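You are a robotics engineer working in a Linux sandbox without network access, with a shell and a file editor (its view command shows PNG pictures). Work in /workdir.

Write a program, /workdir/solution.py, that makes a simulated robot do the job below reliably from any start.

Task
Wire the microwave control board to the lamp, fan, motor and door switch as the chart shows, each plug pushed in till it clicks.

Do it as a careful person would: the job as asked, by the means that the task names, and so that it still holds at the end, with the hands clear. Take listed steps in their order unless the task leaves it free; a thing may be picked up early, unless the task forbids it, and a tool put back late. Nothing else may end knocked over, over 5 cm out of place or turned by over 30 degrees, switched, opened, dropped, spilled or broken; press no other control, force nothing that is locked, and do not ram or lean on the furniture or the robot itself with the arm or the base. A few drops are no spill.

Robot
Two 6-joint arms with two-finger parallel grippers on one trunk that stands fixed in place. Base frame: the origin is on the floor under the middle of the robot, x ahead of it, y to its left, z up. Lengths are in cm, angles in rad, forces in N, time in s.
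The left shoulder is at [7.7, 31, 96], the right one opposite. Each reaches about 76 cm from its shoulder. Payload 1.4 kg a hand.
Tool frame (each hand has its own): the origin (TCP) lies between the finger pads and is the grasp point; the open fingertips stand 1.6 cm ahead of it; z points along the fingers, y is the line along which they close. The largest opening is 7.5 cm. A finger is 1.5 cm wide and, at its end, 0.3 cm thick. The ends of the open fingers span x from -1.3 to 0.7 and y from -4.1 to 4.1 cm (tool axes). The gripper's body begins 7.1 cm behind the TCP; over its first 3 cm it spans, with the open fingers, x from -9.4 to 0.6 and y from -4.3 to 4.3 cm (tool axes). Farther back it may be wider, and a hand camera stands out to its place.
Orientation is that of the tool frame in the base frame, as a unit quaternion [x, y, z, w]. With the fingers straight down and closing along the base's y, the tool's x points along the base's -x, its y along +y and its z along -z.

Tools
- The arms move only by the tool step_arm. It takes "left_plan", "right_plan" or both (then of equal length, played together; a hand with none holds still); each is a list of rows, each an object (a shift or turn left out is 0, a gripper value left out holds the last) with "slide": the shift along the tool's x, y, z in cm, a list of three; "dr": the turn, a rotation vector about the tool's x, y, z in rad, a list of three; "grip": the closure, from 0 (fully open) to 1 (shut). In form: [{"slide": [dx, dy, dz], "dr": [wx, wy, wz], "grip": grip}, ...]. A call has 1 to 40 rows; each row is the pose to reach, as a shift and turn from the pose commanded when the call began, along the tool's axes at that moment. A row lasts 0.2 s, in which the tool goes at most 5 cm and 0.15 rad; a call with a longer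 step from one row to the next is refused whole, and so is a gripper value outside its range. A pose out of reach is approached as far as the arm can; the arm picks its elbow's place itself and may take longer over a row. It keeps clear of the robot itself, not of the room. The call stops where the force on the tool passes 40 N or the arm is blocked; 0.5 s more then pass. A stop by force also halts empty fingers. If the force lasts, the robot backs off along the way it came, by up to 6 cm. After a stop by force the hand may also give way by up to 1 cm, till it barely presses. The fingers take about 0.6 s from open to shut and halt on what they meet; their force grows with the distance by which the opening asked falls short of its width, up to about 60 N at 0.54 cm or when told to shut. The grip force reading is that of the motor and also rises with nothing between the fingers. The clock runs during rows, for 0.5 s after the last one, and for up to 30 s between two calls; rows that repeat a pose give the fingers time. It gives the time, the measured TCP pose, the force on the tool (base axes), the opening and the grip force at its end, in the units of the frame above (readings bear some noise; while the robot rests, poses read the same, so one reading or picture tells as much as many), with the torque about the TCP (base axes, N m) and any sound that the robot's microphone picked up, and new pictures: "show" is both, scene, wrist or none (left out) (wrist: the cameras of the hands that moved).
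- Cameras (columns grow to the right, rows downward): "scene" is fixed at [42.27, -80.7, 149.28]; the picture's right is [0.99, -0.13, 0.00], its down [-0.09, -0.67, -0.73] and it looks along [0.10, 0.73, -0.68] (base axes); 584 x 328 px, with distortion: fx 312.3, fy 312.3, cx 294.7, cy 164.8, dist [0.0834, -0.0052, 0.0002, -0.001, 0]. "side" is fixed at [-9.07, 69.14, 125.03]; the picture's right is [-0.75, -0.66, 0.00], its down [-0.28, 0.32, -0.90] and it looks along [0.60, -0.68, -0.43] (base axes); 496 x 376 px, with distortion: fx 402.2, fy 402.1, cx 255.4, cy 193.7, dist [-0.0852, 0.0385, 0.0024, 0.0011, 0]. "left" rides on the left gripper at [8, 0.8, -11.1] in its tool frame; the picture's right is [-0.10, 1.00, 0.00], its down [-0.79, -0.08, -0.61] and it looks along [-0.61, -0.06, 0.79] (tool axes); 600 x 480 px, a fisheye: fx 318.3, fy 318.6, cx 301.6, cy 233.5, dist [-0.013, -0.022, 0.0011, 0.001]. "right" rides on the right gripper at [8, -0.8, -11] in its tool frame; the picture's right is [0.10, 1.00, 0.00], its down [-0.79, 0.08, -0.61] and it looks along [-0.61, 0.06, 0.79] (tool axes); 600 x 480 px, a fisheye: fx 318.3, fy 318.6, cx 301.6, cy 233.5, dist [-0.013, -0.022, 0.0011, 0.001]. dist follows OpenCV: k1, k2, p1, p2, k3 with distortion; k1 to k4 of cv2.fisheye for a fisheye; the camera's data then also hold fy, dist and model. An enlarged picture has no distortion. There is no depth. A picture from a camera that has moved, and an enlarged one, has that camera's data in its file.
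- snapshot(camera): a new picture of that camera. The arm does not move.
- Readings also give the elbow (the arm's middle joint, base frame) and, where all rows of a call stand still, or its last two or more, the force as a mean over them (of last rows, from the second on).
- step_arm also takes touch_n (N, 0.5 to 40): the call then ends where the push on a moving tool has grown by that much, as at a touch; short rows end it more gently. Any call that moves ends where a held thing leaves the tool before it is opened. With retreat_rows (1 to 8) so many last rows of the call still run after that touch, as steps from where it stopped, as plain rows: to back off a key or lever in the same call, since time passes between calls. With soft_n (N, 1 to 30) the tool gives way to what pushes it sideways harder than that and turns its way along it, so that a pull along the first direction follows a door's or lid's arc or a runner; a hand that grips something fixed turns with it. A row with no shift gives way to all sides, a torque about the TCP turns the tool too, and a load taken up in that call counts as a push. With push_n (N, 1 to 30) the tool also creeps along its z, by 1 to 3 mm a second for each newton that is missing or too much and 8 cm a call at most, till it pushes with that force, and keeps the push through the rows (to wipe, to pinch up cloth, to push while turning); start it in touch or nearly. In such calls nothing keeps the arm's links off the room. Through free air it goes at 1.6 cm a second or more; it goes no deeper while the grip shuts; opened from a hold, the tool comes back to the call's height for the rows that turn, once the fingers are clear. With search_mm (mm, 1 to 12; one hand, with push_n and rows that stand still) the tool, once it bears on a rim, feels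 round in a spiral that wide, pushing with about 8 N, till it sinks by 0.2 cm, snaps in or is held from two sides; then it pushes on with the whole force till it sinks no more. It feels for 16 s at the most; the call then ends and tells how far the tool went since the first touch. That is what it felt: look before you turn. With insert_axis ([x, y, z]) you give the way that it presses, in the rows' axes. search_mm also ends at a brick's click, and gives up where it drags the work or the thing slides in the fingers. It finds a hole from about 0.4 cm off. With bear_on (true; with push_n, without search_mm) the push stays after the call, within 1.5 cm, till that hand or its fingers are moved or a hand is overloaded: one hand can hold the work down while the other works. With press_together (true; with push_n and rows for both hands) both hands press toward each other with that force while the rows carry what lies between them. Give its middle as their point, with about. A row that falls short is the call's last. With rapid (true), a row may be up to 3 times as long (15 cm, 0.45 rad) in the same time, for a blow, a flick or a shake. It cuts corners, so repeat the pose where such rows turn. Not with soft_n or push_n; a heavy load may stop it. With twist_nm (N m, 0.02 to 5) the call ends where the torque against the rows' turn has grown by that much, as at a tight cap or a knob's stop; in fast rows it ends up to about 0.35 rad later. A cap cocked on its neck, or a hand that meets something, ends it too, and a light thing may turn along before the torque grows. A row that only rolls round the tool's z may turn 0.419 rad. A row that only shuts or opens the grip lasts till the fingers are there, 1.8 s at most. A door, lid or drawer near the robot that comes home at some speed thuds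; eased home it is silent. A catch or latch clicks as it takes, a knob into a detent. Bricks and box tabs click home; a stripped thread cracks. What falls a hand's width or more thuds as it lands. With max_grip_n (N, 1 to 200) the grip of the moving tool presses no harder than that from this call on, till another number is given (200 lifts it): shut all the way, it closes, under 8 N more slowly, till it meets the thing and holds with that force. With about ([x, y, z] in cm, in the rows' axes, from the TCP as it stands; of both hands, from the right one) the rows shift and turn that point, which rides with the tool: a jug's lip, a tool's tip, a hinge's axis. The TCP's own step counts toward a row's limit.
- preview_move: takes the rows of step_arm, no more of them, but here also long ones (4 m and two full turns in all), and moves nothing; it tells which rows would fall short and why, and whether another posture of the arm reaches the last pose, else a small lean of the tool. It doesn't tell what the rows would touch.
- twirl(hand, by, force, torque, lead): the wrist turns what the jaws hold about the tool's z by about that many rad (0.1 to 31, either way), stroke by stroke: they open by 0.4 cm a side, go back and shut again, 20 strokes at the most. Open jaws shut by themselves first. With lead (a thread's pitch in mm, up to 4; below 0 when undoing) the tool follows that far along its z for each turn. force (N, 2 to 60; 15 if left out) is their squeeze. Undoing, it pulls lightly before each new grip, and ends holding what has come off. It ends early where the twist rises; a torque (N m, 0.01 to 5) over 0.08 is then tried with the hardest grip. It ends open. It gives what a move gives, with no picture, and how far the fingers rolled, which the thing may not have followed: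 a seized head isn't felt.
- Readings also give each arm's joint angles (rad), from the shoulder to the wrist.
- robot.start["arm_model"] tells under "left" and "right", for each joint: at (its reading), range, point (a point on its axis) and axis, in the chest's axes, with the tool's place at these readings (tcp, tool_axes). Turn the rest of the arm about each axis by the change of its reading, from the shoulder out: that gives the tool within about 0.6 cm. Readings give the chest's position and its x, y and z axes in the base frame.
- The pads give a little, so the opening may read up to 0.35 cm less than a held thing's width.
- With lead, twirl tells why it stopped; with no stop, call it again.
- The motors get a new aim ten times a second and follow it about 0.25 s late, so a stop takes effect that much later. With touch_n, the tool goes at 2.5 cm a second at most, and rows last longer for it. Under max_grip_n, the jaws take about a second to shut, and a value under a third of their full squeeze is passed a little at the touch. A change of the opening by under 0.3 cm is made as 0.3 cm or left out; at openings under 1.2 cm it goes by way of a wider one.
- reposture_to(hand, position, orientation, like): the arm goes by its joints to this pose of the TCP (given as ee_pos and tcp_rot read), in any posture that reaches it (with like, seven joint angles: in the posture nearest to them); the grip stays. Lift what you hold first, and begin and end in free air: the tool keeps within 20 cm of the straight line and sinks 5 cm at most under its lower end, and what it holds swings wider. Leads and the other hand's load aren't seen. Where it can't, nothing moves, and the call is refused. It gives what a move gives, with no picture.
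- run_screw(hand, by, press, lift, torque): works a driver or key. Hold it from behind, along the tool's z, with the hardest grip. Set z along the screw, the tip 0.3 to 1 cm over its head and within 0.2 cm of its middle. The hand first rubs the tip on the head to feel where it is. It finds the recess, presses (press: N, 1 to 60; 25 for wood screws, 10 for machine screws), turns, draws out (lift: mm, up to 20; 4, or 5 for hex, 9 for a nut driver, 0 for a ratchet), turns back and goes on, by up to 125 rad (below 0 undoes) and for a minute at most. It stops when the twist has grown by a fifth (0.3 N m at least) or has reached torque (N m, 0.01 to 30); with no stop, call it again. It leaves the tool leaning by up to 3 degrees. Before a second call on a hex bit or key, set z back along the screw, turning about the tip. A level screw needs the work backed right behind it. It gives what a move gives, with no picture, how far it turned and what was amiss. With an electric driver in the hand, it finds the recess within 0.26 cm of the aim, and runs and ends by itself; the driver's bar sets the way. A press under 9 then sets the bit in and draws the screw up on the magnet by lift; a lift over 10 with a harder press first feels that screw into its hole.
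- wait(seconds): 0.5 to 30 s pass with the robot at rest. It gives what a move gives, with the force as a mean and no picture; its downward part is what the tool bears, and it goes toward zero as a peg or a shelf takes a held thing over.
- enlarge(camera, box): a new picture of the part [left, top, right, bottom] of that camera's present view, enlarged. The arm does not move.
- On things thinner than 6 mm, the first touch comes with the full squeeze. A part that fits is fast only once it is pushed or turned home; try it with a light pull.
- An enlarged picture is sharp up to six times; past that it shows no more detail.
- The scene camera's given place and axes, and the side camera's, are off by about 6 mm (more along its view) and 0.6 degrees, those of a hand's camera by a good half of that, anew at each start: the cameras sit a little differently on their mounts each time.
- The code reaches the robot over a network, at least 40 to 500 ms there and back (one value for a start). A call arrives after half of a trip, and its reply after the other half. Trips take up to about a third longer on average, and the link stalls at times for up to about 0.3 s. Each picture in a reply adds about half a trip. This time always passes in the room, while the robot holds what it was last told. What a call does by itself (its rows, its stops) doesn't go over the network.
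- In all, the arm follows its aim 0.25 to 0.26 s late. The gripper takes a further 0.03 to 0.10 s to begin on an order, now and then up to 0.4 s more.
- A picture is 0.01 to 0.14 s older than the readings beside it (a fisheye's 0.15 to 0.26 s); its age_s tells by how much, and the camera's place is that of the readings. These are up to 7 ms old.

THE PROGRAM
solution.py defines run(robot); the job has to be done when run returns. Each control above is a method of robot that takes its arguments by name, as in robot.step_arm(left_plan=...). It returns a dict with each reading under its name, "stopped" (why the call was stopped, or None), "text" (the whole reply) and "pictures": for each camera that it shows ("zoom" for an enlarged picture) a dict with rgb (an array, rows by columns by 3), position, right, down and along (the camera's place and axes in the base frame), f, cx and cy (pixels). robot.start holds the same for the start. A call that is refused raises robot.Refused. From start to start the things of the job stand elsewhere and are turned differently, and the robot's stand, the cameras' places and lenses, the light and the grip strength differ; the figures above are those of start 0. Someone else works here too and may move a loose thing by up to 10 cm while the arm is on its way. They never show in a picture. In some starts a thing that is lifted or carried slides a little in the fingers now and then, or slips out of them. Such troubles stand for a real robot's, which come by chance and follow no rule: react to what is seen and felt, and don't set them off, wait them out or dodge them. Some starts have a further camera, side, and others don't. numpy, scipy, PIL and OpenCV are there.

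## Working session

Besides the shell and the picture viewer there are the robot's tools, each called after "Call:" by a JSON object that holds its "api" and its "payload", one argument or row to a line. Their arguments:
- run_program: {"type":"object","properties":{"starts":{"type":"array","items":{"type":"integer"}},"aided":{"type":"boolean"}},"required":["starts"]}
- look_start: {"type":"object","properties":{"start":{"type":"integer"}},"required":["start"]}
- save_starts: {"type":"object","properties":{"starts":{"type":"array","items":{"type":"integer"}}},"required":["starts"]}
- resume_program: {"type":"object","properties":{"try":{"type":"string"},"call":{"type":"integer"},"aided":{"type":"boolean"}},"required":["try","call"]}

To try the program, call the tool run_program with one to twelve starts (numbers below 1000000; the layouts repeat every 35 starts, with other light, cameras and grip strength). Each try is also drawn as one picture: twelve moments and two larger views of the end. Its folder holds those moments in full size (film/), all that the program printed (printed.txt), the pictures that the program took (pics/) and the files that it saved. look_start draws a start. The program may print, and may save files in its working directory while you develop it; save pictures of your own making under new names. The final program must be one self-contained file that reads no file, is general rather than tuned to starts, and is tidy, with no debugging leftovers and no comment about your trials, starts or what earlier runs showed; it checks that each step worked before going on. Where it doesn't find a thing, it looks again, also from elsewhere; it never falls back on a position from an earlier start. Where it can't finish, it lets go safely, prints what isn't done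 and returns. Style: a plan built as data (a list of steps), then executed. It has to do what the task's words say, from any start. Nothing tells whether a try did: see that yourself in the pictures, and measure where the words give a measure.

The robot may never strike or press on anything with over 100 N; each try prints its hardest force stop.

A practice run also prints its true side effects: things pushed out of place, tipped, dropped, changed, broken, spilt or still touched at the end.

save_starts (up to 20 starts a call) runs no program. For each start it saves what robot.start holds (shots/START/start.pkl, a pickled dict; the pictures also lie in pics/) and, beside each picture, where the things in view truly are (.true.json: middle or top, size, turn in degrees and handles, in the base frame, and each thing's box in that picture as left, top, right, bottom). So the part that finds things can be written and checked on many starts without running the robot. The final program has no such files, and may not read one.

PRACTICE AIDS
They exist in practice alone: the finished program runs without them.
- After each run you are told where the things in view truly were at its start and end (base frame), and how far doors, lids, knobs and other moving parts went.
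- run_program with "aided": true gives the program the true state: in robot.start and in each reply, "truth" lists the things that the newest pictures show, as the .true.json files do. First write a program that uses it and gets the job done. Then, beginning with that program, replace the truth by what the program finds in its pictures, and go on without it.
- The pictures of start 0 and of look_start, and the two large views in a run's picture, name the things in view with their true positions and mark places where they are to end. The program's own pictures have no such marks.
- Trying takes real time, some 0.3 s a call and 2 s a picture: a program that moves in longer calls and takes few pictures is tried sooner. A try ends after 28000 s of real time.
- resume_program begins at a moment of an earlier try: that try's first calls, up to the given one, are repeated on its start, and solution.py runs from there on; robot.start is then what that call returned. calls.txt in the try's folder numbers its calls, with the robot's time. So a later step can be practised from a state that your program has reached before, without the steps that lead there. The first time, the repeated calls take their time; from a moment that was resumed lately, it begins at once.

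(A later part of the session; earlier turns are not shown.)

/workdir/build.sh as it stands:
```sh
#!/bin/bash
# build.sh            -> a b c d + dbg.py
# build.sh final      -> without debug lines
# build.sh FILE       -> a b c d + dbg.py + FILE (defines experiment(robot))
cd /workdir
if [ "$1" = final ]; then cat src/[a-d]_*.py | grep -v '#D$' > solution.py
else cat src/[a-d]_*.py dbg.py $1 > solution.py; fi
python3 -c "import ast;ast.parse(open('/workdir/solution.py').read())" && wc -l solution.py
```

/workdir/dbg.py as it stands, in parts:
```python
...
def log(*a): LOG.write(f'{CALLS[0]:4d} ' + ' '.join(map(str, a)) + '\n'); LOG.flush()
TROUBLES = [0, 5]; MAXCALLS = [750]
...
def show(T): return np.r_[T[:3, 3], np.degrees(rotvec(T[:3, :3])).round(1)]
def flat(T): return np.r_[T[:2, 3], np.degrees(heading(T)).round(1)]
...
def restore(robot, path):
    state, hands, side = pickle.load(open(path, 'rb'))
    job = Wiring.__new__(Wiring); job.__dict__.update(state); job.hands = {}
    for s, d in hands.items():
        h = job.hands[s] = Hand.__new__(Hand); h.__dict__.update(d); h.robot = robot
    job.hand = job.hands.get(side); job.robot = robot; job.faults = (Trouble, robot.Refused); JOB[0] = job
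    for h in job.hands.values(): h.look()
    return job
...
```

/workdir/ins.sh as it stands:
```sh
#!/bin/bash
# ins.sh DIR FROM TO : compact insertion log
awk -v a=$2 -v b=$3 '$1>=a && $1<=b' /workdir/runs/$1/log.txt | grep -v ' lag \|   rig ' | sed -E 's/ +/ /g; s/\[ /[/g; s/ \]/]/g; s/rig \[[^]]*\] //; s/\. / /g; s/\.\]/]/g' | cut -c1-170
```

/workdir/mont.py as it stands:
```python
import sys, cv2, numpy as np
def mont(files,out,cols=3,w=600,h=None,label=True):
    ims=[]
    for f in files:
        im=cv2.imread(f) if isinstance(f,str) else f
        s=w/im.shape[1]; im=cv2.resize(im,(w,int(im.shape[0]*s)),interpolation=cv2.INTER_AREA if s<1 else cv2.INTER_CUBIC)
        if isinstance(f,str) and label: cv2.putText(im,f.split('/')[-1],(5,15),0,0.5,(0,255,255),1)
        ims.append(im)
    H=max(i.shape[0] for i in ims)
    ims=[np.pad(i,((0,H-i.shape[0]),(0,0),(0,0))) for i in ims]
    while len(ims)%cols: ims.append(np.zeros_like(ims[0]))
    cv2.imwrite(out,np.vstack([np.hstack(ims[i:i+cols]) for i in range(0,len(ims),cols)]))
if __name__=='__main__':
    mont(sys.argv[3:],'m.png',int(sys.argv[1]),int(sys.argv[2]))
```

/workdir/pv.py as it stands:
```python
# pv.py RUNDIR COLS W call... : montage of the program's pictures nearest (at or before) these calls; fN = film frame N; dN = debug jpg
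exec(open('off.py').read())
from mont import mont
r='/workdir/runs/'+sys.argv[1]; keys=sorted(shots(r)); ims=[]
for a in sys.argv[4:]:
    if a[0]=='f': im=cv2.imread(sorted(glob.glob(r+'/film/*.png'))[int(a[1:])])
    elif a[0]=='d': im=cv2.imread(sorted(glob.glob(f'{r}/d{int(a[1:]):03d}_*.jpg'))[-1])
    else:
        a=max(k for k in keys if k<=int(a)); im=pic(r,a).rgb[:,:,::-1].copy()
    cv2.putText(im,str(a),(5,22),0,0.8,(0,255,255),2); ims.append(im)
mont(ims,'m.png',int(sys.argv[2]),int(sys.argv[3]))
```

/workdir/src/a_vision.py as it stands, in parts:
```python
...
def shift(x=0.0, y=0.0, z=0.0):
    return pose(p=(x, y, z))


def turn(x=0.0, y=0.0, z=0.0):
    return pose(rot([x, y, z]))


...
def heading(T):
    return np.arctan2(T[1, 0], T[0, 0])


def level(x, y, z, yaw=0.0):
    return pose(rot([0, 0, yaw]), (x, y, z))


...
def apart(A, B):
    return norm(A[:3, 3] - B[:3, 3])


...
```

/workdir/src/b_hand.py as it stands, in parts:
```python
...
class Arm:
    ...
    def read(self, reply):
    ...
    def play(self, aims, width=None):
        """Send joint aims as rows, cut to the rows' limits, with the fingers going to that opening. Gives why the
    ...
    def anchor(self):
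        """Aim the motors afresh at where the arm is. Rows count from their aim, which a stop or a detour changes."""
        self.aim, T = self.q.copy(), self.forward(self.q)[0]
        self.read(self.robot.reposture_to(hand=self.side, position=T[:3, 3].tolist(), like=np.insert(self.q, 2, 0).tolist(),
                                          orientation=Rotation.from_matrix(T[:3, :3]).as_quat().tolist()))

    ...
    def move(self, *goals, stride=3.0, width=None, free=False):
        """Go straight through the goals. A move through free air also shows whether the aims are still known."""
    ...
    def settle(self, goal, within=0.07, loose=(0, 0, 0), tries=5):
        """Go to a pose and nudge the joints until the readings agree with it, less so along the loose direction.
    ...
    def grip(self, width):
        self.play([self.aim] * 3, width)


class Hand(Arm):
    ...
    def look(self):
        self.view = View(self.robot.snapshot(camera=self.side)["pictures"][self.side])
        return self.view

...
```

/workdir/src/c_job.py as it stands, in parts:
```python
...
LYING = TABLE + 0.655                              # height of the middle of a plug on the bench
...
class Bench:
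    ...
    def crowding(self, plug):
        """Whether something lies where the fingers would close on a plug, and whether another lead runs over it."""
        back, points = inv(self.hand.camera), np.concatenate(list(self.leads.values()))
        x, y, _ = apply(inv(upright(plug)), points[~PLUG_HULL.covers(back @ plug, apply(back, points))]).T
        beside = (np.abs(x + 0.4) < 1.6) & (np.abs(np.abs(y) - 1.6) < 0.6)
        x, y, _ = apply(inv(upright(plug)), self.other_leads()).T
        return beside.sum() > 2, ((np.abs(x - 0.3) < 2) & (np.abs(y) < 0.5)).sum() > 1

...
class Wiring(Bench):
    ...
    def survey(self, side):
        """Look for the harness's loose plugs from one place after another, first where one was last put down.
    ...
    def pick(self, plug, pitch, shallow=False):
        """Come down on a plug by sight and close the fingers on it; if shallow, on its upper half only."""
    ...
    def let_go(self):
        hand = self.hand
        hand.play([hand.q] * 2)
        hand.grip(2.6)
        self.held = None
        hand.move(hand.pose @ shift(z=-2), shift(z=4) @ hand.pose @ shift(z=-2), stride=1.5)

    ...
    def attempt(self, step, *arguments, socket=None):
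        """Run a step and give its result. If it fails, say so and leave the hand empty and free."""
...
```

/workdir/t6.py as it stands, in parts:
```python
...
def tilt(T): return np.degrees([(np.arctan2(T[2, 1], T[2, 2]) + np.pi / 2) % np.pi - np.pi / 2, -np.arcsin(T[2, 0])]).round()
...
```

View /workdir/runs/029_start104/film.png

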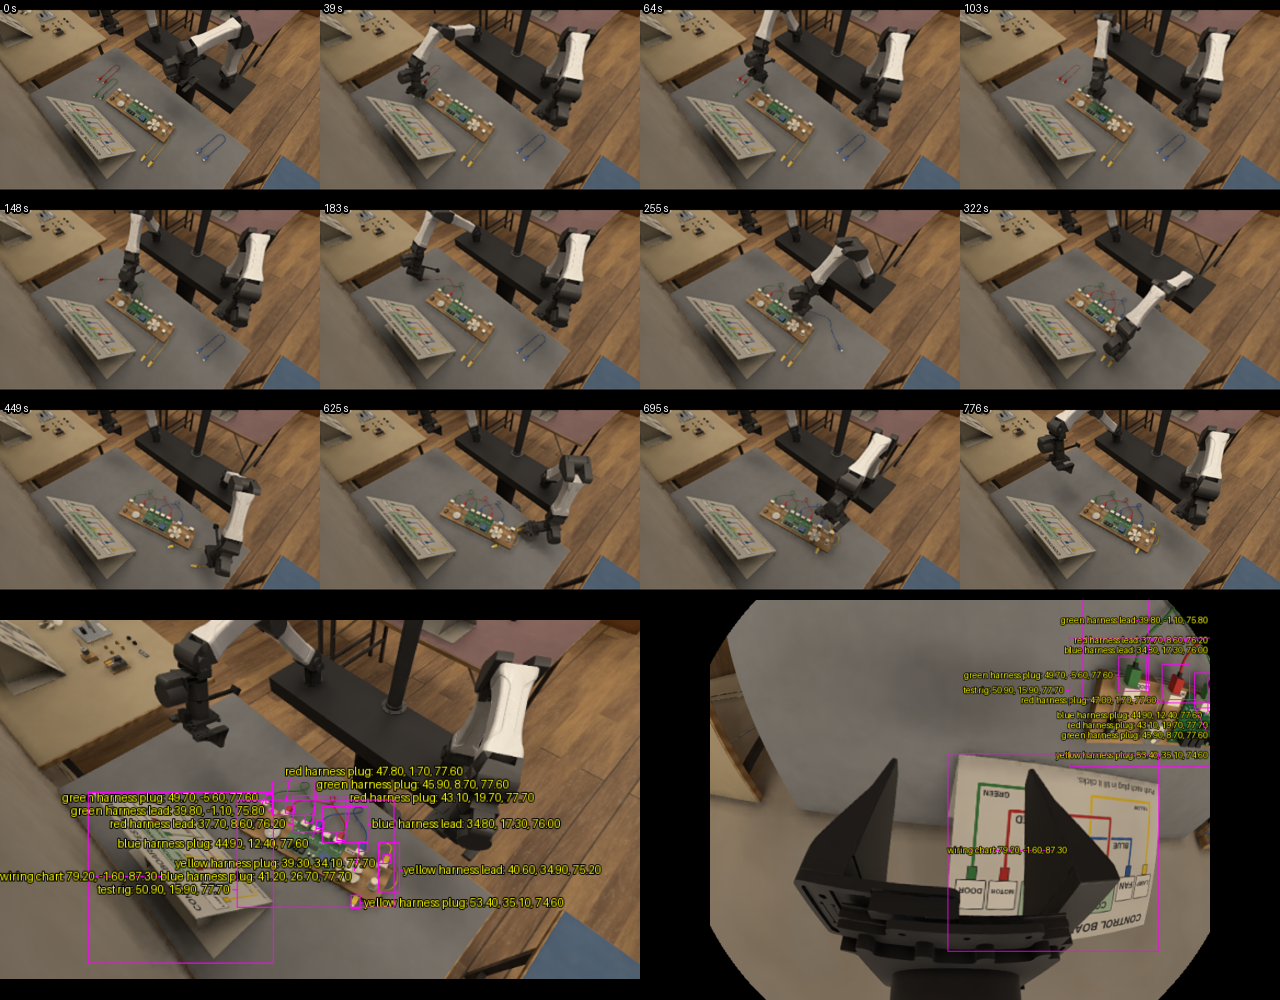

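```bash
cd /workdir && python3 pv.py 029_start104 3 500 274 292 299 312 319 379
```

```text
(no output)
```

View /workdir/m.png

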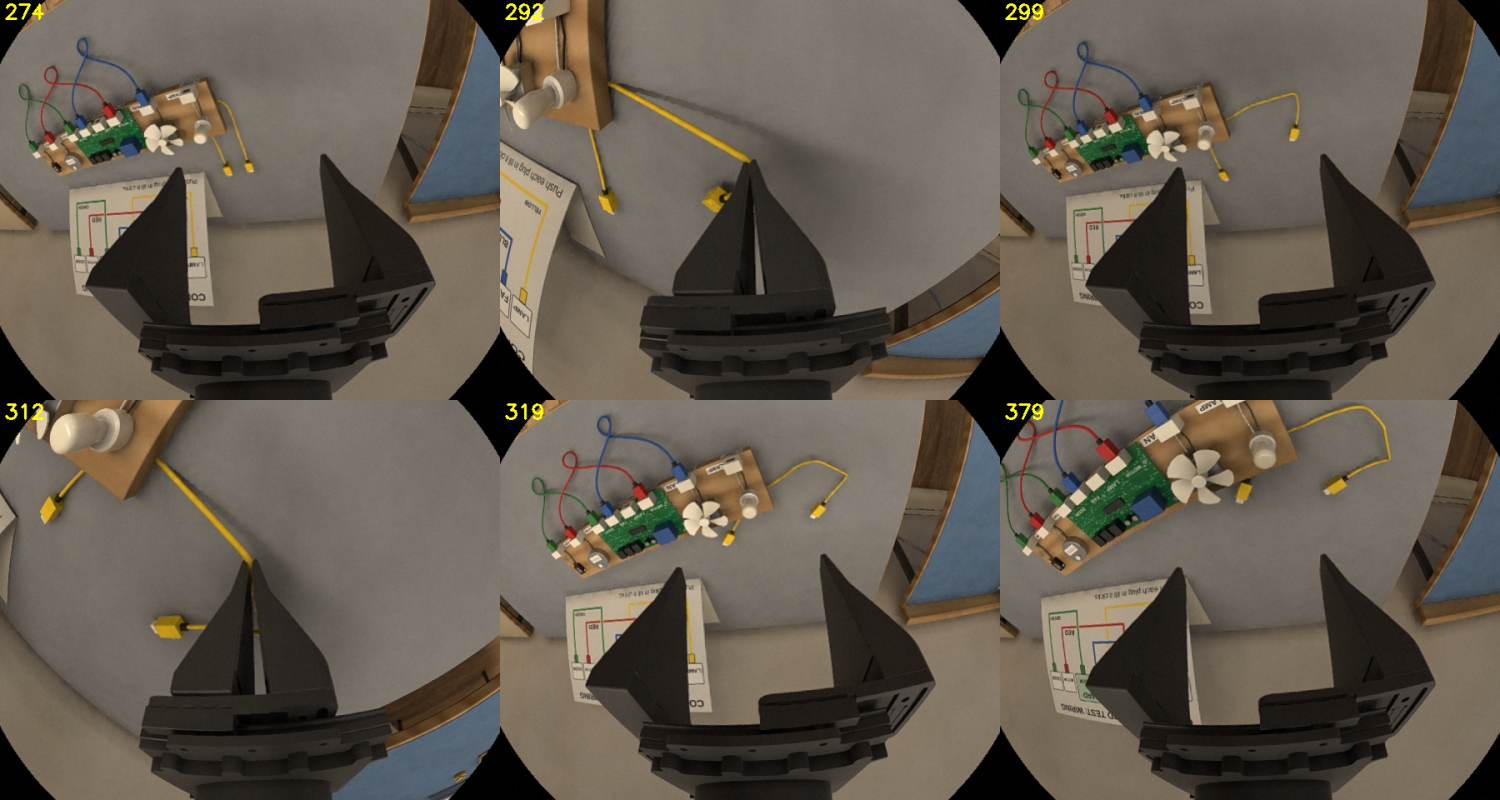

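```bash
cd /workdir && python3 pv.py 029_start83 4 400 8 32 46 83 103 126 167 189 222 269 298 332; ./ins.sh 029_start83 44 130 | head -60
```

```text
 44 ==== connect {'colour': 'green', 'side': 'right', 'socket': 7} 81 cpu 8 16:22:27
 47 spot [46.27 -30.05 74.66] 0.95 [46.5 -29.32 74.63 78.2 54.3 52]
 48 spot [48.45 -21.99 74.66] 0.94 [48.89 -21.85 74.76 86.5 21.2 12.7]
 48 take move right [48.95 -21.8 21.7] [89 6] 0.44
 51 down 4 [48.36 -21.13 21.9] [-90 6] miss [-0.29 0.91 -3.83 0.2 6 0.2] 0.8 0
 53 down 1.2 [48.11 -21.34 20.9] [-90 7] miss [-0.07 -0.1 -1.12 -0.1 1.1 -1] 0.77 0
 60 down 0 [48.68 -21.36 20.9] [-89 3] miss [0.51 -0.23 -0.18 -0.8 -6.9 0.1] 0.77 4
 67 down 0 [48.44 -21.51 21] [89 4] miss [0.3 -0.25 0.26 -0.4 -1.3 -0] 0.85 4
 74 down 0 [48.54 -21.38 21.1] [-89 2] miss [0.05 0.21 -0.05 0.7 0.5 0.2] 0.86 4
 75 gripped 1.21
 75 lay [56 -32 -6.6] 62.0
 84 spot [46.05 -29.71 74.66] 0.98 [45.86 -28.87 74.74 64.8 77 75.9]
 85 spot [56.33 -30.96 74.66] 0.92 [56.68 -30.94 74.65 89.9 2.6 -11.9]
 85 take move right [45.88 -28.86 99.7] [-89 0] 0.44
 88 down 4 [45.2 -29.21 99.7] [-89 1] miss [-0.15 0.73 -4.07 0.1 -0.5 0] 0.93 0
 90 down 1.2 [45.37 -29.57 99.4] [-89 3] miss [-0.43 0.12 -1.07 0.1 -0.4 -0.4] 0.79 0
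 94 down 0 [45.34 -29.46 99.6] [-88 1] miss [0.14 -0.05 -0.07 0.4 0.9 0.4] 0.93 2
 95 gripped 1.2
 95 lay [48 -42 -7.1] -62.0
 104 spot [47.61 -41.59 74.66] 0.97 [48.16 -41.38 74.71 83.9 39.8 37]
 105 spot [52.27 -37.58 74.66] 0.93 [52.74 -37.29 74.47 88 21.1 13.9]
 105 crowded [48.19 -41.37 49.2] False
 105 take move right [52.6 -37.32 22.4] [-90 5] 0.44
 108 down 4 [52.41 -36.78 23.4] [-90 6] miss [0.08 0.78 -3.51 0.1 6.3 1] 0.88 0
 110 down 1.2 [52.32 -36.67 22.6] [89 7] miss [0.17 0.02 -1.26 -0.2 0.3 -0.6] 0.87 0
 114 down 0 [52.31 -36.71 22.3] [89 7] miss [-0.02 -0.04 -0.01 -0.1 0.1 -0] 0.72 2
 115 gripped 1.19
 115 lay [56 -40 -27.3] 62.0
 127 spot [58.13 -39.01 74.66] 0.97 [58.21 -39.08 74.87 96.1 -18.2 -30.9]
 128 spot [52.4 -37.8 74.66] 0.84 [52.96 -37.43 74.63 89 21.7 19.3]
 128 crowded [52.95 -37.43 26.1] False
 128 take move right [58.38 -39.06 -30.2] [-84 10] 0.44
```

View /workdir/m.png

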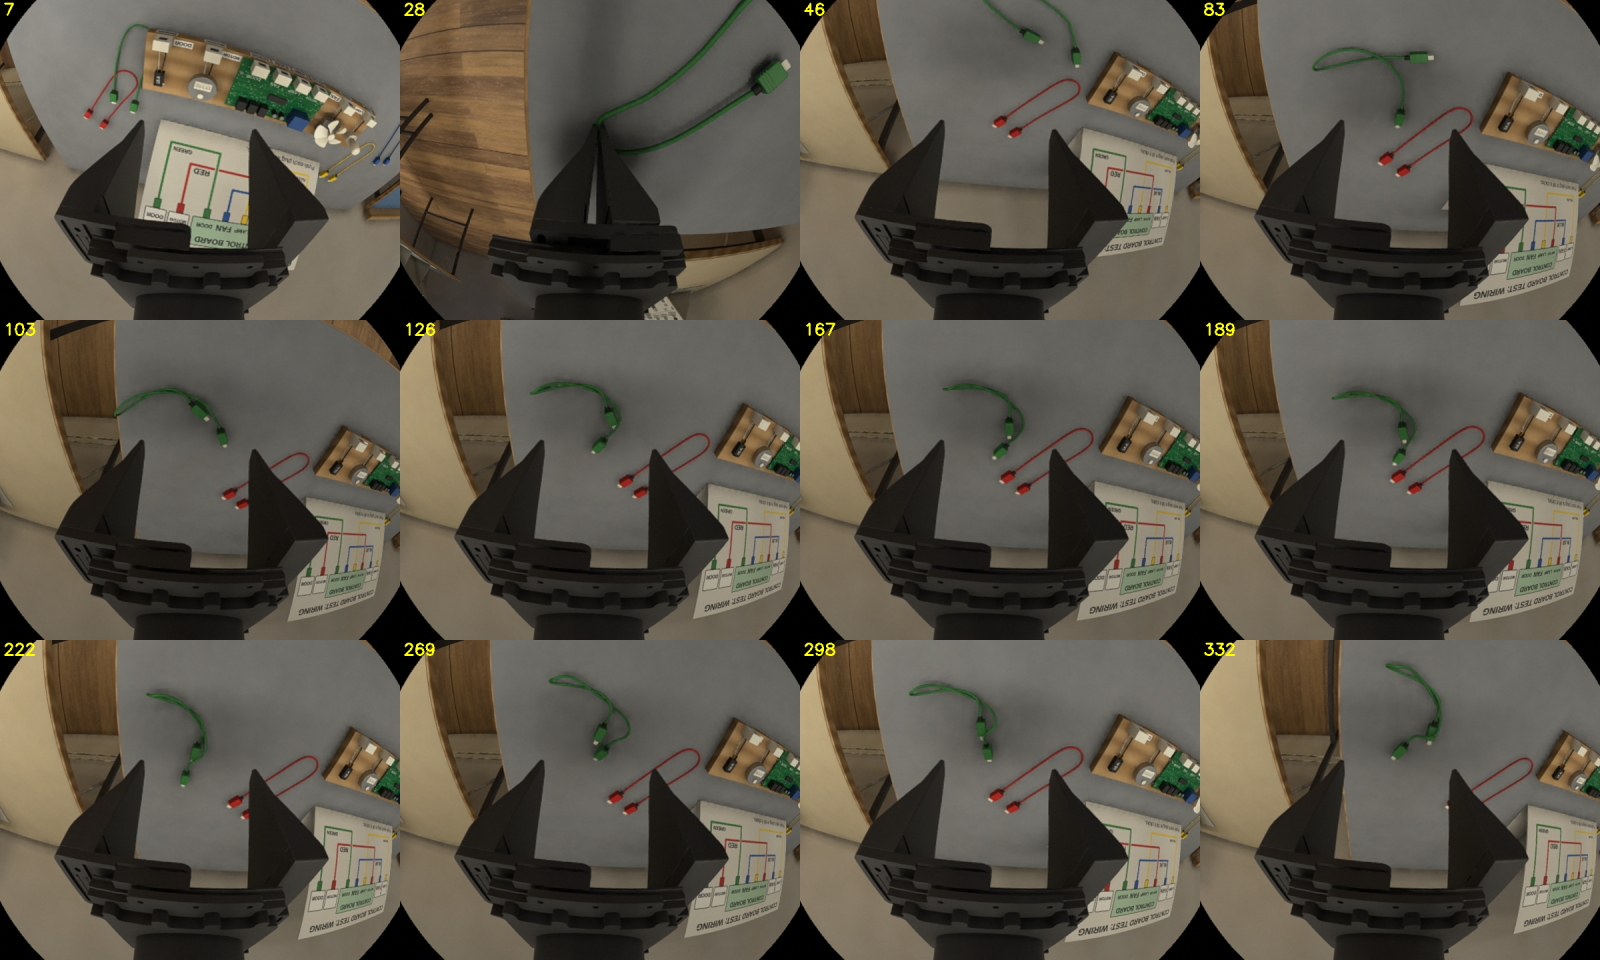

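```bash
cd /workdir && cat e26.py; cat off.py; cat mont.py; cat ed.py; ls runs/029_start83/*.pkl; sed -n 40,50p runs/029_start83/calls.txt | cut -c1-150
```

```text
def sync(hand):
    T = hand.forward(hand.q)[0]; q = hand.q.copy()
    hand.read(hand.robot.reposture_to(hand=hand.side, position=T[:3, 3].tolist(), orientation=Rotation.from_matrix(T[:3, :3]).as_quat().tolist(), like=np.insert(q, 2, 0).tolist()))
    hand.aim = q; log('sync', (1000 * (hand.q - q)).round(), hand.reply['text'][:150].replace('\n', ' '))
def experiment(robot):
    TROUBLES[1] = 20
    r = robot.wait(seconds=0.5)
    path, socket, at = ('/workdir/runs/025_start38/state_418_connect.pkl', 4, (38, 26)) if r['time_s'] > 600 else ('/workdir/runs/025_start48/state_186_connect.pkl', 2, (40, 10))
    job = restore(robot, path); job.colour = 'blue' if socket == 4 else 'red'
    for h in job.hands.values(): h.read(r); sync(h)
    job.hand = hand = job.hands['left']; job.laid = [level(*at, LYING)]
    def trial(sign, cage):
        plug = job.survey('left')[0]; log('== state', flat(plug), show(inv(upright(plug)) @ plug)[3:5], 'next', sign, cage)
        job.pick(plug, 0.44)
        place = level(*at, LYING, -0.3 * sign); job.laid = [place]; G = inv(job.held)
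        hand.move(shift(z=5) @ hand.pose, shift(z=6) @ place @ G)
        hand.move(*(shift(z=6) @ place @ turn(x=sign * a) @ G for a in (0.5, 1.0, 1.55)))
        log('rolled', show(inv(place) @ hand.pose @ job.held)); hand.zoom(around(hand.pose @ job.held))
        if cage:
            hand.grip(2.2); hand.zoom(around(hand.pose @ job.held)); hand.grip(0); hand.zoom(around(hand.pose @ job.held)); log('cage', hand.width)
        if not 1.0 < hand.width < FLAT and cage:
            hand.move(*(shift(z=6) @ place @ turn(x=sign * a) @ G for a in (1.0, 0.5, 0)), shift(z=1.2) @ place @ G)
        else:
            hand.move(shift(z=4) @ place @ turn(x=sign * 1.08) @ G)
            hand.settle(shift(z=0.8) @ place @ turn(x=sign * 1.08) @ G, 0.25)
            log('laid', show(inv(place) @ hand.pose @ job.held), hand.force)
        job.let_go()
    for sign, cage in ((-1, 0), (1, 0), (-1, 1), (1, 1), (-1, 0), (1, 0)):
        job.attempt(trial, sign, cage, socket=socket)
    plug = job.survey('left')[0]; log('== state', flat(plug), show(inv(upright(plug)) @ plug)[3:5])
# offline helpers
import pickle, json, glob, re, sys, os
src=''.join(open(f).read() for f in sorted(glob.glob('/workdir/src/[a-d]_*.py')))
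exec('\n'.join(l for l in src.split('\n') if not l.endswith('#D')))
np.set_printoptions(suppress=True,precision=2,linewidth=200,legacy='1.25')
def show(T): return np.r_[T[:3,3],np.degrees(rotvec(T[:3,:3])).round(1)]
def flat(T): return np.r_[T[:2, 3], np.degrees(heading(T)).round(1)]
def rundir(r): return glob.glob(f'/workdir/runs/{r:03d}_*')[0] if isinstance(r,int) else r
def pic(r,n,grey=None):
    files=sorted([f for f in glob.glob(f'{rundir(r)}/pics/*.png') if not os.path.basename(f).startswith('000')],key=lambda f:int(os.path.basename(f).split('_')[0]))
    keys=sorted(shots(r)); f=files[keys.index(n)+len(files)-len(keys)]
    d=json.load(open(f[:-4]+'.json')); d['rgb']=cv2.imread(f)[:,:,::-1].copy()
    return View(d,grey)
import functools
@functools.cache
def shots(r): return pickle.load(open(rundir(r)+'/shots.pkl','rb'))
def bench(r,n,S=None):
    s=(S or shots(r))[n]; j=Wiring.__new__(Wiring); h=Hand.__new__(Hand)
    h.side=s['side']; h.sign=1 if s['side']=='left' else -1; h.mount=s['mount']; h.width=s['width']; h.tilt=np.zeros(3); h.rise=0.; h.points=np.array([[7.7,31*h.sign,96]]); h.reading=s['camera']@inv(s['mount'])
    j.hand=h; j.rig=s['rig']; j.held=s['held']; j.filled=s.get('filled',s.get('seated')); j.colour=s['colour']
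    v=pic(r,n); 
    if v.lens is None: v=pic(r,n,s['grey'])
    h.view=v
    return j,v
def draw(view,items,hidden=None):
    im=view.rgb[:,:,::-1].copy()
    for k,(model,T) in enumerate(items):
        for u in view.project(apply(T,model.outline(T,hidden if k==0 else None,view)[0])):
            cv2.circle(im,tuple(np.round(u).astype(int)),1,(255,0,255) if k==0 else (255,255,0),-1)
    return im
import sys, cv2, numpy as np
def mont(files,out,cols=3,w=600,h=None,label=True):
    ims=[]
    for f in files:
        im=cv2.imread(f) if isinstance(f,str) else f
        s=w/im.shape[1]; im=cv2.resize(im,(w,int(im.shape[0]*s)),interpolation=cv2.INTER_AREA if s<1 else cv2.INTER_CUBIC)
        if isinstance(f,str) and label: cv2.putText(im,f.split('/')[-1],(5,15),0,0.5,(0,255,255),1)
        ims.append(im)
    H=max(i.shape[0] for i in ims)
    ims=[np.pad(i,((0,H-i.shape[0]),(0,0),(0,0))) for i in ims]
    while len(ims)%cols: ims.append(np.zeros_like(ims[0]))
    cv2.imwrite(out,np.vstack([np.hstack(ims[i:i+cols]) for i in range(0,len(ims),cols)]))
if __name__=='__main__':
    mont(sys.argv[3:],'m.png',int(sys.argv[1]),int(sys.argv[2]))
class Ed:
    def __init__(s,p): s.p=p; s.s=open(p).read()
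    def rep(s,a,b):
        assert s.s.count(a)==1,(s.s.count(a),a)
        s.s=s.s.replace(a,b)
    def func(s,name,new,indent='    '):
        import re
        m=re.search(r'^'+indent+r'def '+name+r'\(.*?(?=^'+indent+r'(def |# ---|@)|^\S|\Z)',s.s,re.S|re.M)
        assert m,name
        tail=m.group(0)[len(m.group(0).rstrip('\n')):]
        s.s=s.s[:m.start()]+(new.strip('\n')+tail if new else '')+s.s[m.end():]
    def save(s): open(s.p,'w').write(s.s)
runs/029_start83/shots.pkl
runs/029_start83/state_044_connect.pkl
runs/029_start83/state_565_connect.pkl
runs/029_start83/state_611_connect.pkl
runs/029_start83/state_657_connect.pkl
40 75.9 s step_arm
41 76.1 s snapshot
42 78.9 s step_arm
43 81.4 s step_arm
44 81.5 s snapshot
45 83.9 s step_arm
46 84.1 s snapshot
47 84.5 s enlarge
48 85.2 s enlarge
49 88.6 s step_arm
50 90.9 s step_arm
```

```bash
cd /workdir && cat > x_common.py <<'EOF'
def scene(robot, p, tag, half=45):
    pic = SCENE[0]
    X = (np.array(p) - pic['position']) @ np.array([pic['right'], pic['down'], pic['along']]).T
    u = X[:2] / X[2] * pic['f'] + (pic['cx'], pic['cy'])
    H, W = pic['rgb'].shape[:2]
    u = np.clip(u, half, (W - half, H - half))
    z = robot.robot.enlarge(camera='scene', box=[int(v) for v in (*(u - half), *(u + half))])['pictures']['zoom']
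    SC[0] += 1; cv2.imwrite(f's{SC[0]:03d}_{tag}.jpg', z['rgb'][:, :, ::-1])
def wrist(hand, tag):
    SC[0] += 1; cv2.imwrite(f'w{SC[0]:03d}_{tag}.jpg', hand.look().rgb[:, :, ::-1])
SCENE = [None]; SC = [0]
def resume(robot, path):
    r = robot.wait(seconds=0.5)
    SCENE[0] = robot.robot.snapshot(camera='scene')['pictures']['scene']
    job = restore(robot, path)
    for h in job.hands.values(): h.read(r); h.anchor()
    return job
EOF
cat x_common.py > e31.py; cat >> e31.py <<'EOF'
def experiment(robot):
    TROUBLES[1] = 20
    job = resume(robot, '/workdir/runs/029_start83/state_044_connect.pkl'); job.colour = 'green'
    job.hand = hand = job.hands['right']
    def trial(sign, high):
        plugs = job.survey('right'); plug = min(plugs, key=lambda p: job.crowding(p)[0] + abs(heading(p)) / 10)
        log('== state', [(flat(p), tilt(p)) for p in plugs], 'next', sign, high)
        job.pick(plug, 0.44)
        place = level(52, -38, LYING, 0); job.laid = [place]; G = inv(job.held); at = (46, -38, 76)
        hand.move(shift(z=2) @ hand.pose, shift(z=high) @ place @ G); scene(robot, at, 'carried')
        if high > 3:
            hand.move(*(shift(z=6) @ place @ turn(x=sign * a) @ G for a in (0.5, 1.0, 1.52))); scene(robot, at, 'over')
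        hand.move(shift(z=high * 0.7) @ place @ turn(x=sign * 1.08) @ G)
        hand.settle(shift(z=0.8) @ place @ turn(x=sign * 1.08) @ G, 0.25)
        log('laid', show(inv(place) @ hand.pose @ job.held), hand.force); scene(robot, at, 'down'); wrist(hand, 'down')
        hand.play([hand.q] * 2); hand.grip(2.6); job.held = None; scene(robot, at, 'open'); wrist(hand, 'open')
        hand.move(hand.pose @ shift(z=-2), stride=1.5); scene(robot, at, 'back'); wrist(hand, 'back')
        hand.move(shift(z=4) @ hand.pose, stride=1.5); scene(robot, at, 'up'); wrist(hand, 'up')
    for sign, high in ((1, 6), (-1, 6), (1, 1.5), (-1, 1.5)):
        job.attempt(trial, sign, high, socket=7)
    log('== state', [(flat(p), tilt(p)) for p in job.survey('right')])
EOF
./build.sh e31.py
```

```text
1623 solution.py
```

Call:
{"api": "resume_program", "payload": {
  "try": "029_start83",
  "call": 44,
  "aided": true
}}

```text
start 83: the program ran to its end; ended at 270 s after 169 calls; force stops 0; side effects: none; picture: runs/030_start83/film.png
truly, at the start (base frame, cm): yellow harness lead middle [65.2, 38.1, 74.2]; yellow harness plug middle [75.9, 37.3, 74.6], turned -107.0 degrees; yellow harness plug middle [74.5, 32.7, 74.6], turned -107.0 degrees; blue harness lead middle [53.0, 47.3, 74.2]; blue harness plug middle [62.6, 52.1, 74.6], turned -77.0 degrees; blue harness plug middle [63.7, 47.4, 74.6], turned -77.0 degrees; red harness lead middle [59.4, -23.7, 74.2]; red harness plug middle [69.1, -28.4, 74.6], turned -129.0 degrees; red harness plug middle [66.1, -32.1, 74.6], turned -129.0 degrees; green harness lead middle [50.8, -18.7, 74.3]; green harness plug middle [62.0, -19.3, 74.6], turned -106.0 degrees; green harness plug middle [59.8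, -23.7, 74.7], turned -100.0 degrees
truly, at the end (base frame, cm): yellow harness lead middle [65.2, 38.1, 74.2]; yellow harness plug middle [75.9, 37.3, 74.6], turned -107.0 degrees; yellow harness plug middle [74.5, 32.7, 74.6], turned -107.0 degrees; blue harness lead middle [53.0, 47.3, 74.2]; blue harness plug middle [62.6, 52.1, 74.6], turned -77.0 degrees; blue harness plug middle [63.7, 47.4, 74.6], turned -77.0 degrees; red harness lead middle [59.4, -23.8, 74.2]; red harness plug middle [69.1, -28.4, 74.6], turned -129.0 degrees; red harness plug middle [66.1, -32.1, 74.6], turned -129.0 degrees; green harness lead middle [41.6, -36.7, 74.8]; green harness plug middle [51.2, -38.5, 74.8], turned -27.0 degrees; green harness plug middle [46.0, -29.3, 74.8], turned 64.0 degrees
in 0 calls 146 troubles 0
```

```bash
cd /workdir && grep '== state\|laid\|gripped' runs/030_start83/log.txt | cut -c1-200; python3 mont.py 6 270 $(ls runs/030_start83/s0*.jpg | head -22)
```

```text
   9 == state [(array([ 46.48, -29.34,  68.5 ]), array([-89.,   1.])), (array([ 48.93, -21.83,  21.7 ]), array([89.,  6.]))] next 1 6
  27   gripped 1.21
  31 laid [-0.08  0.03  0.93 62.   -0.4   0.  ] [-3.38  3.17  2.37]
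  43 == state [(array([ 53.36, -36.39, -34.6 ]), array([89., 16.])), (array([ 46.45, -29.43,  67.3 ]), array([-89.,   1.]))] next -1 6
  58   gripped 1.18
  62 laid [ -0.07  -0.09   0.93 -62.    -0.    -0.2 ] [-3.28 -0.85  2.16]
  74 == state [(array([ 51.72, -39.64, -28.8 ]), array([89., 11.])), (array([ 46.6 , -29.77,  61.7 ]), array([-89.,   2.]))] next 1 1.5
  82   gripped 1.19
  90 laid [-0.09  0.1   0.67 63.   -0.   -0.6 ] [-1.1  1.9  0.1]
 102 == state [(array([ 53.04, -36.58, -10.8 ]), array([89., 10.])), (array([ 46.68, -29.6 ,  61.9 ]), array([-89.,   2.]))] next -1 1.5
 131   gripped 1.19
 134 laid [ -0.12   0.06   0.78 -61.3   -0.2    0.2 ] [-3.28 -1.3   2.79]
 146 == state [(array([ 51.31, -39.22, -28.4 ]), array([89.,  9.])), (array([ 46.5 , -29.77,  64.5 ]), array([-89.,   1.]))]
```

View /workdir/m.png

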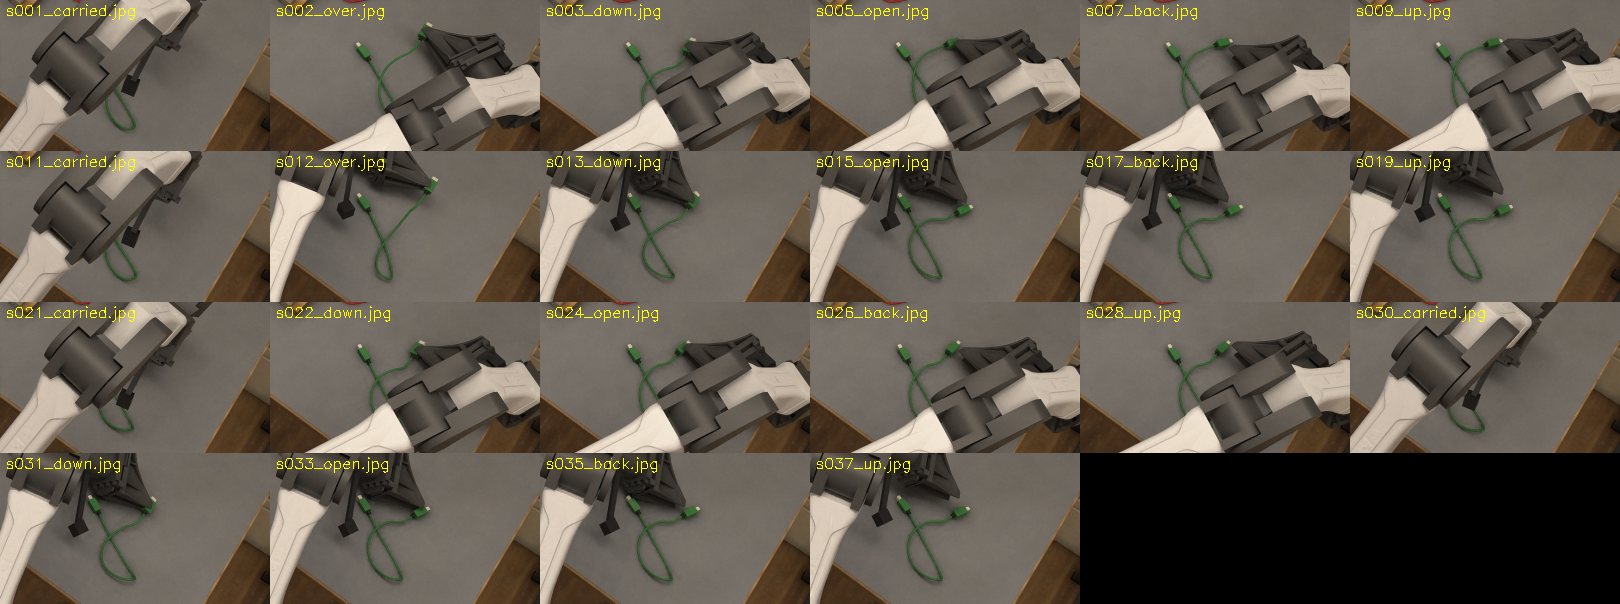

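```bash
cd /workdir && python3 - <<'EOF'
import cv2,glob
from mont import mont
fs=sorted(glob.glob('runs/030_start83/w0*.jpg'))
ims=[]
for f in fs:
    im=cv2.imread(f)[60:280,190:430].copy(); cv2.putText(im,f.split('/')[-1],(5,15),0,0.45,(0,255,255),1); ims.append(im)
mont(ims,'m.png',4,380)
EOF
```

```text
(no output)
```

View /workdir/m.png

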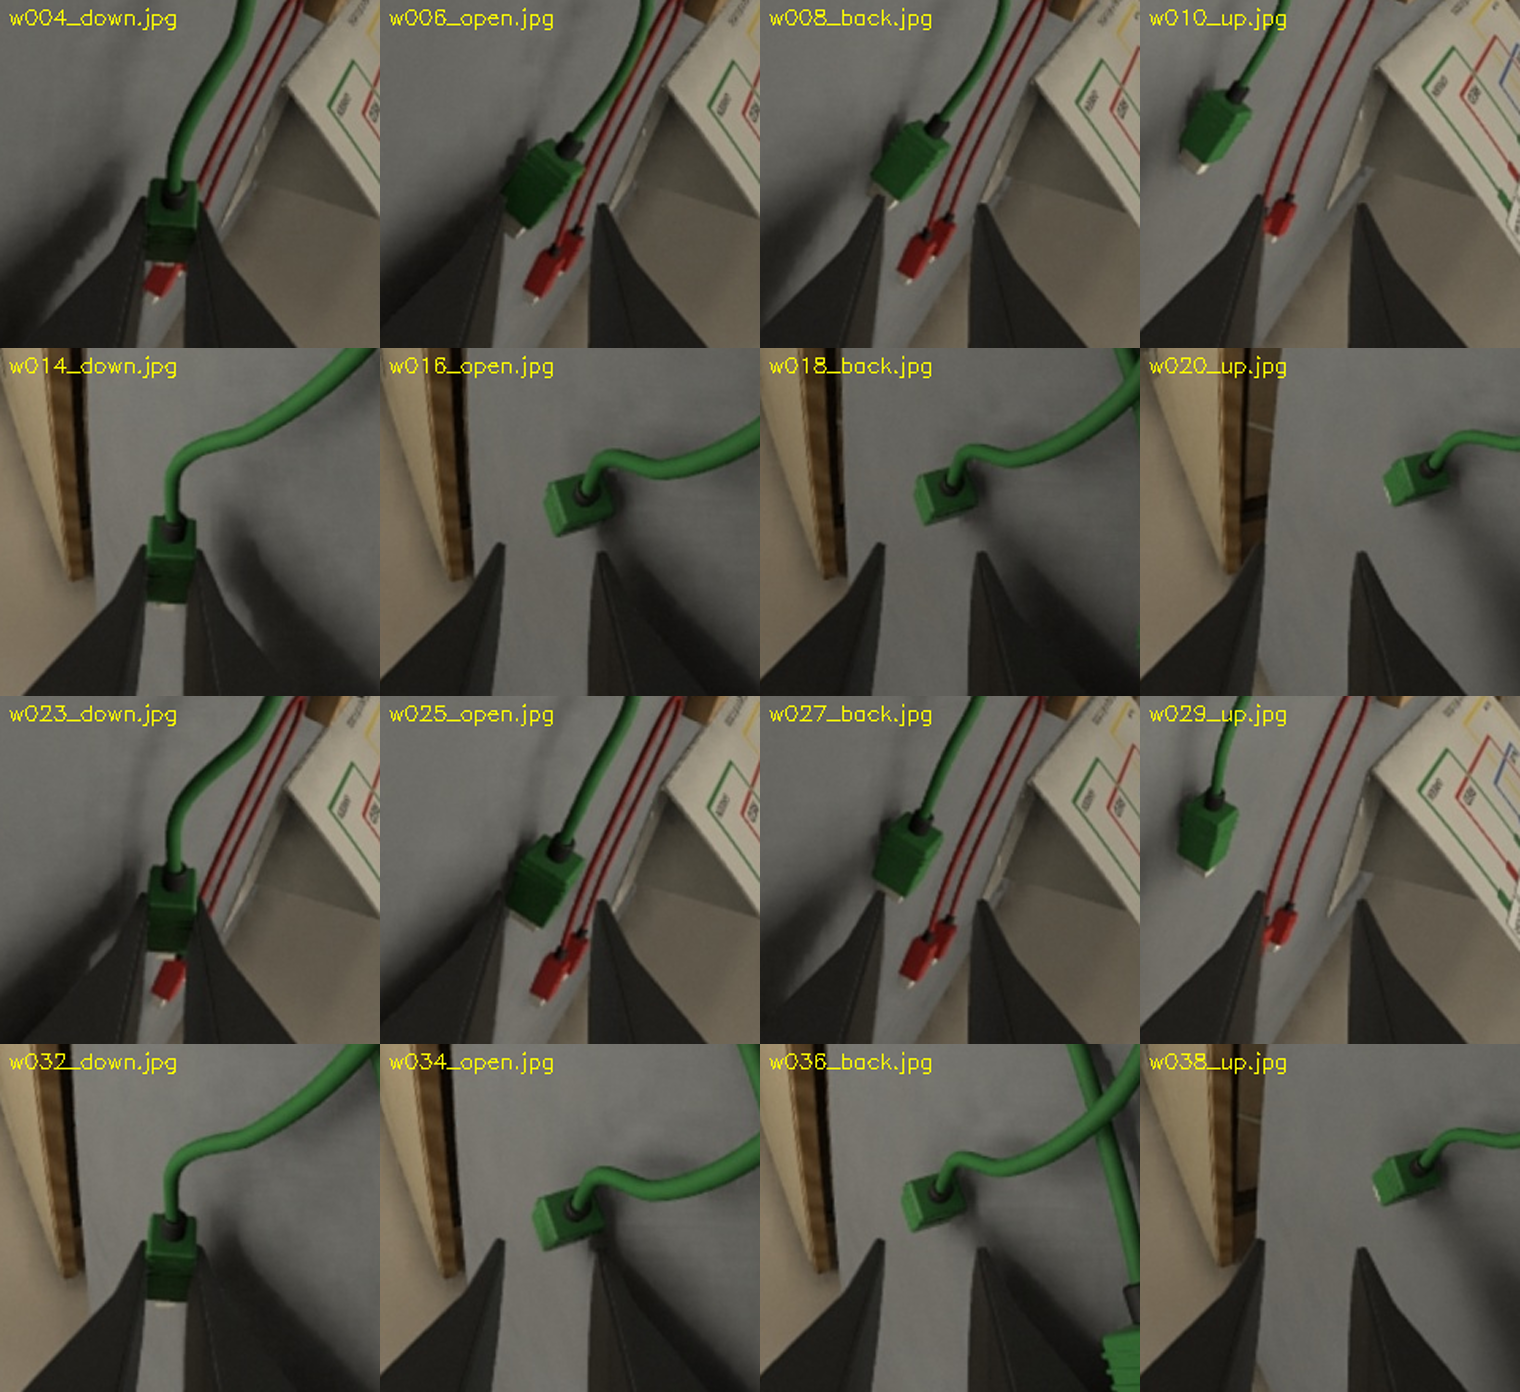

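```bash
cd /workdir && cat x_common.py > e32.py; cat >> e32.py <<'EOF'
def experiment(robot):
    TROUBLES[1] = 20
    job = resume(robot, '/workdir/runs/029_start83/state_044_connect.pkl'); job.colour = 'green'
    job.hand = hand = job.hands['right']
    def trial(sign, high, dip, R):
        plugs = job.survey('right'); plug = min(plugs, key=lambda p: job.crowding(p)[0] + apart(p, level(52, -38, LYING)) / 10)
        log('== state', [(flat(p), tilt(p)) for p in plugs], 'next', sign, high, dip, R)
        job.pick(plug, 0.44)
        place = level(50, -40 - 4 * sign, LYING, 0); job.laid = [place]; G = inv(job.held); at = (44, -38, 78)
        pivot = place @ shift(0, sign * R)
        hand.move(shift(z=high * 0.5) @ hand.pose, shift(z=high) @ pivot @ turn(y=dip) @ G); scene(robot, at, 'top', 60)
        hand.move(*(pivot @ shift(0, -sign * R * np.sin(a), 0.8 + R * np.cos(a)) @ turn(x=sign * min(a, 1.08)) @ G for a in (0, 0.4, 0.8, 1.2, 1.5)))
        hand.settle(shift(z=0.8) @ place @ turn(x=sign * 1.08) @ G, 0.25)
        scene(robot, at, 'down', 60)
        job.let_go()
    for args in ((1, 20, 0, 10), (-1, 20, 0, 10), (1, 20, 0.5, 10), (-1, 20, 0.5, 10), (1, 14, 0.5, 8), (-1, 14, 0.5, 8)):
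        job.attempt(trial, *args, socket=7)
    log('== state', [(flat(p), tilt(p)) for p in job.survey('right')])
EOF
./build.sh e32.py
```

```text
1620 solution.py
```

Call:
{"api": "resume_program", "payload": {
  "try": "029_start83",
  "call": 44
}}

```text
start 83: the program ran to its end; ended at 316 s after 164 calls; force stops 0; side effects: none; picture: runs/031_start83/film.png
truly, at the start (base frame, cm): yellow harness lead middle [65.2, 38.1, 74.2]; yellow harness plug middle [75.9, 37.3, 74.6], turned -107.0 degrees; yellow harness plug middle [74.5, 32.7, 74.6], turned -107.0 degrees; blue harness lead middle [53.0, 47.3, 74.2]; blue harness plug middle [62.6, 52.1, 74.6], turned -77.0 degrees; blue harness plug middle [63.7, 47.4, 74.6], turned -77.0 degrees; red harness lead middle [59.4, -23.7, 74.2]; red harness plug middle [69.1, -28.4, 74.6], turned -129.0 degrees; red harness plug middle [66.1, -32.1, 74.6], turned -129.0 degrees; green harness lead middle [50.8, -18.7, 74.3]; green harness plug middle [62.0, -19.3, 74.6], turned -106.0 degrees; green harness plug middle [59.8, -23.7, 74.7], turned -100.0 degrees
truly, at the end (base frame, cm): yellow harness lead middle [65.2, 38.1, 74.2]; yellow harness plug middle [75.9, 37.3, 74.6], turned -107.0 degrees; yellow harness plug middle [74.5, 32.7, 74.6], turned -107.0 degrees; blue harness lead middle [53.0, 47.3, 74.2]; blue harness plug middle [62.6, 52.1, 74.6], turned -77.0 degrees; blue harness plug middle [63.7, 47.4, 74.6], turned -77.0 degrees; red harness lead middle [59.4, -23.8, 74.2]; red harness plug middle [69.1, -28.4, 74.6], turned -129.0 degrees; red harness plug middle [66.1, -32.1, 74.6], turned -129.0 degrees; green harness lead middle [41.6, -36.6, 75.2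]; green harness plug middle [42.6, -26.9, 75.0], turned 117.0 degrees; green harness plug middle [50.0, -36.2, 74.8], turned -8.0 degrees
in 0 calls 151 troubles 0
```

```bash
cd /workdir && grep '== state\|laid\|gripped\|!!' runs/031_start83/log.txt | sed 's/array//g' | cut -c1-200; python3 mont.py 4 400 $(ls runs/031_start83/s0*.jpg | head -22)
```

```text
   9 == state [(([ 46.48, -29.33,  68.3 ]), ([-89.,   1.])), (([ 48.93, -21.84,  21.6 ]), ([89.,  6.]))] next 1 20 0 10
  20   gripped 1.19
  30 == state [(([ 49.02, -22.64,   9.2 ]), ([89., 15.])), (([ 51.34, -41.61, -17.5 ]), ([-0.,  7.]))] next -1 20 0 10
  38   gripped 1.39
  48 == state [(([ 44.67, -24.89, 101.2 ]), ([-85.,  -5.])), (([ 50.41, -35.88, -11.  ]), ([89.,  7.]))] next 1 20 0.5 10
  58   gripped 1.19
  68 == state [(([ 51.27, -44.06,  -6.5 ]), ([ 0., 17.])), (([ 46.79, -24.97,  72.3 ]), ([ 1., -3.]))] next -1 20 0.5 10
  82   gripped 1.4
  92 == state [(([ 43.74, -27.3 , 115.3 ]), ([-90.,  -8.])), (([ 50.6 , -36.94, -12.7 ]), ([90., 10.]))] next 1 14 0.5 8
 101   gripped 1.19
 112 == state [(([ 51.25, -44.17,   5.2 ]), ([ 0., 20.])), (([ 46.25, -27.23,  70.1 ]), ([ 1., -2.]))] next -1 14 0.5 8
 141   gripped 1.38
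 151 == state [(([ 43.29, -27.1 , 114.7 ]), ([-90.,  -9.])), (([ 50.32, -36.78, -10.7 ]), ([-90.,   8.]))]
```

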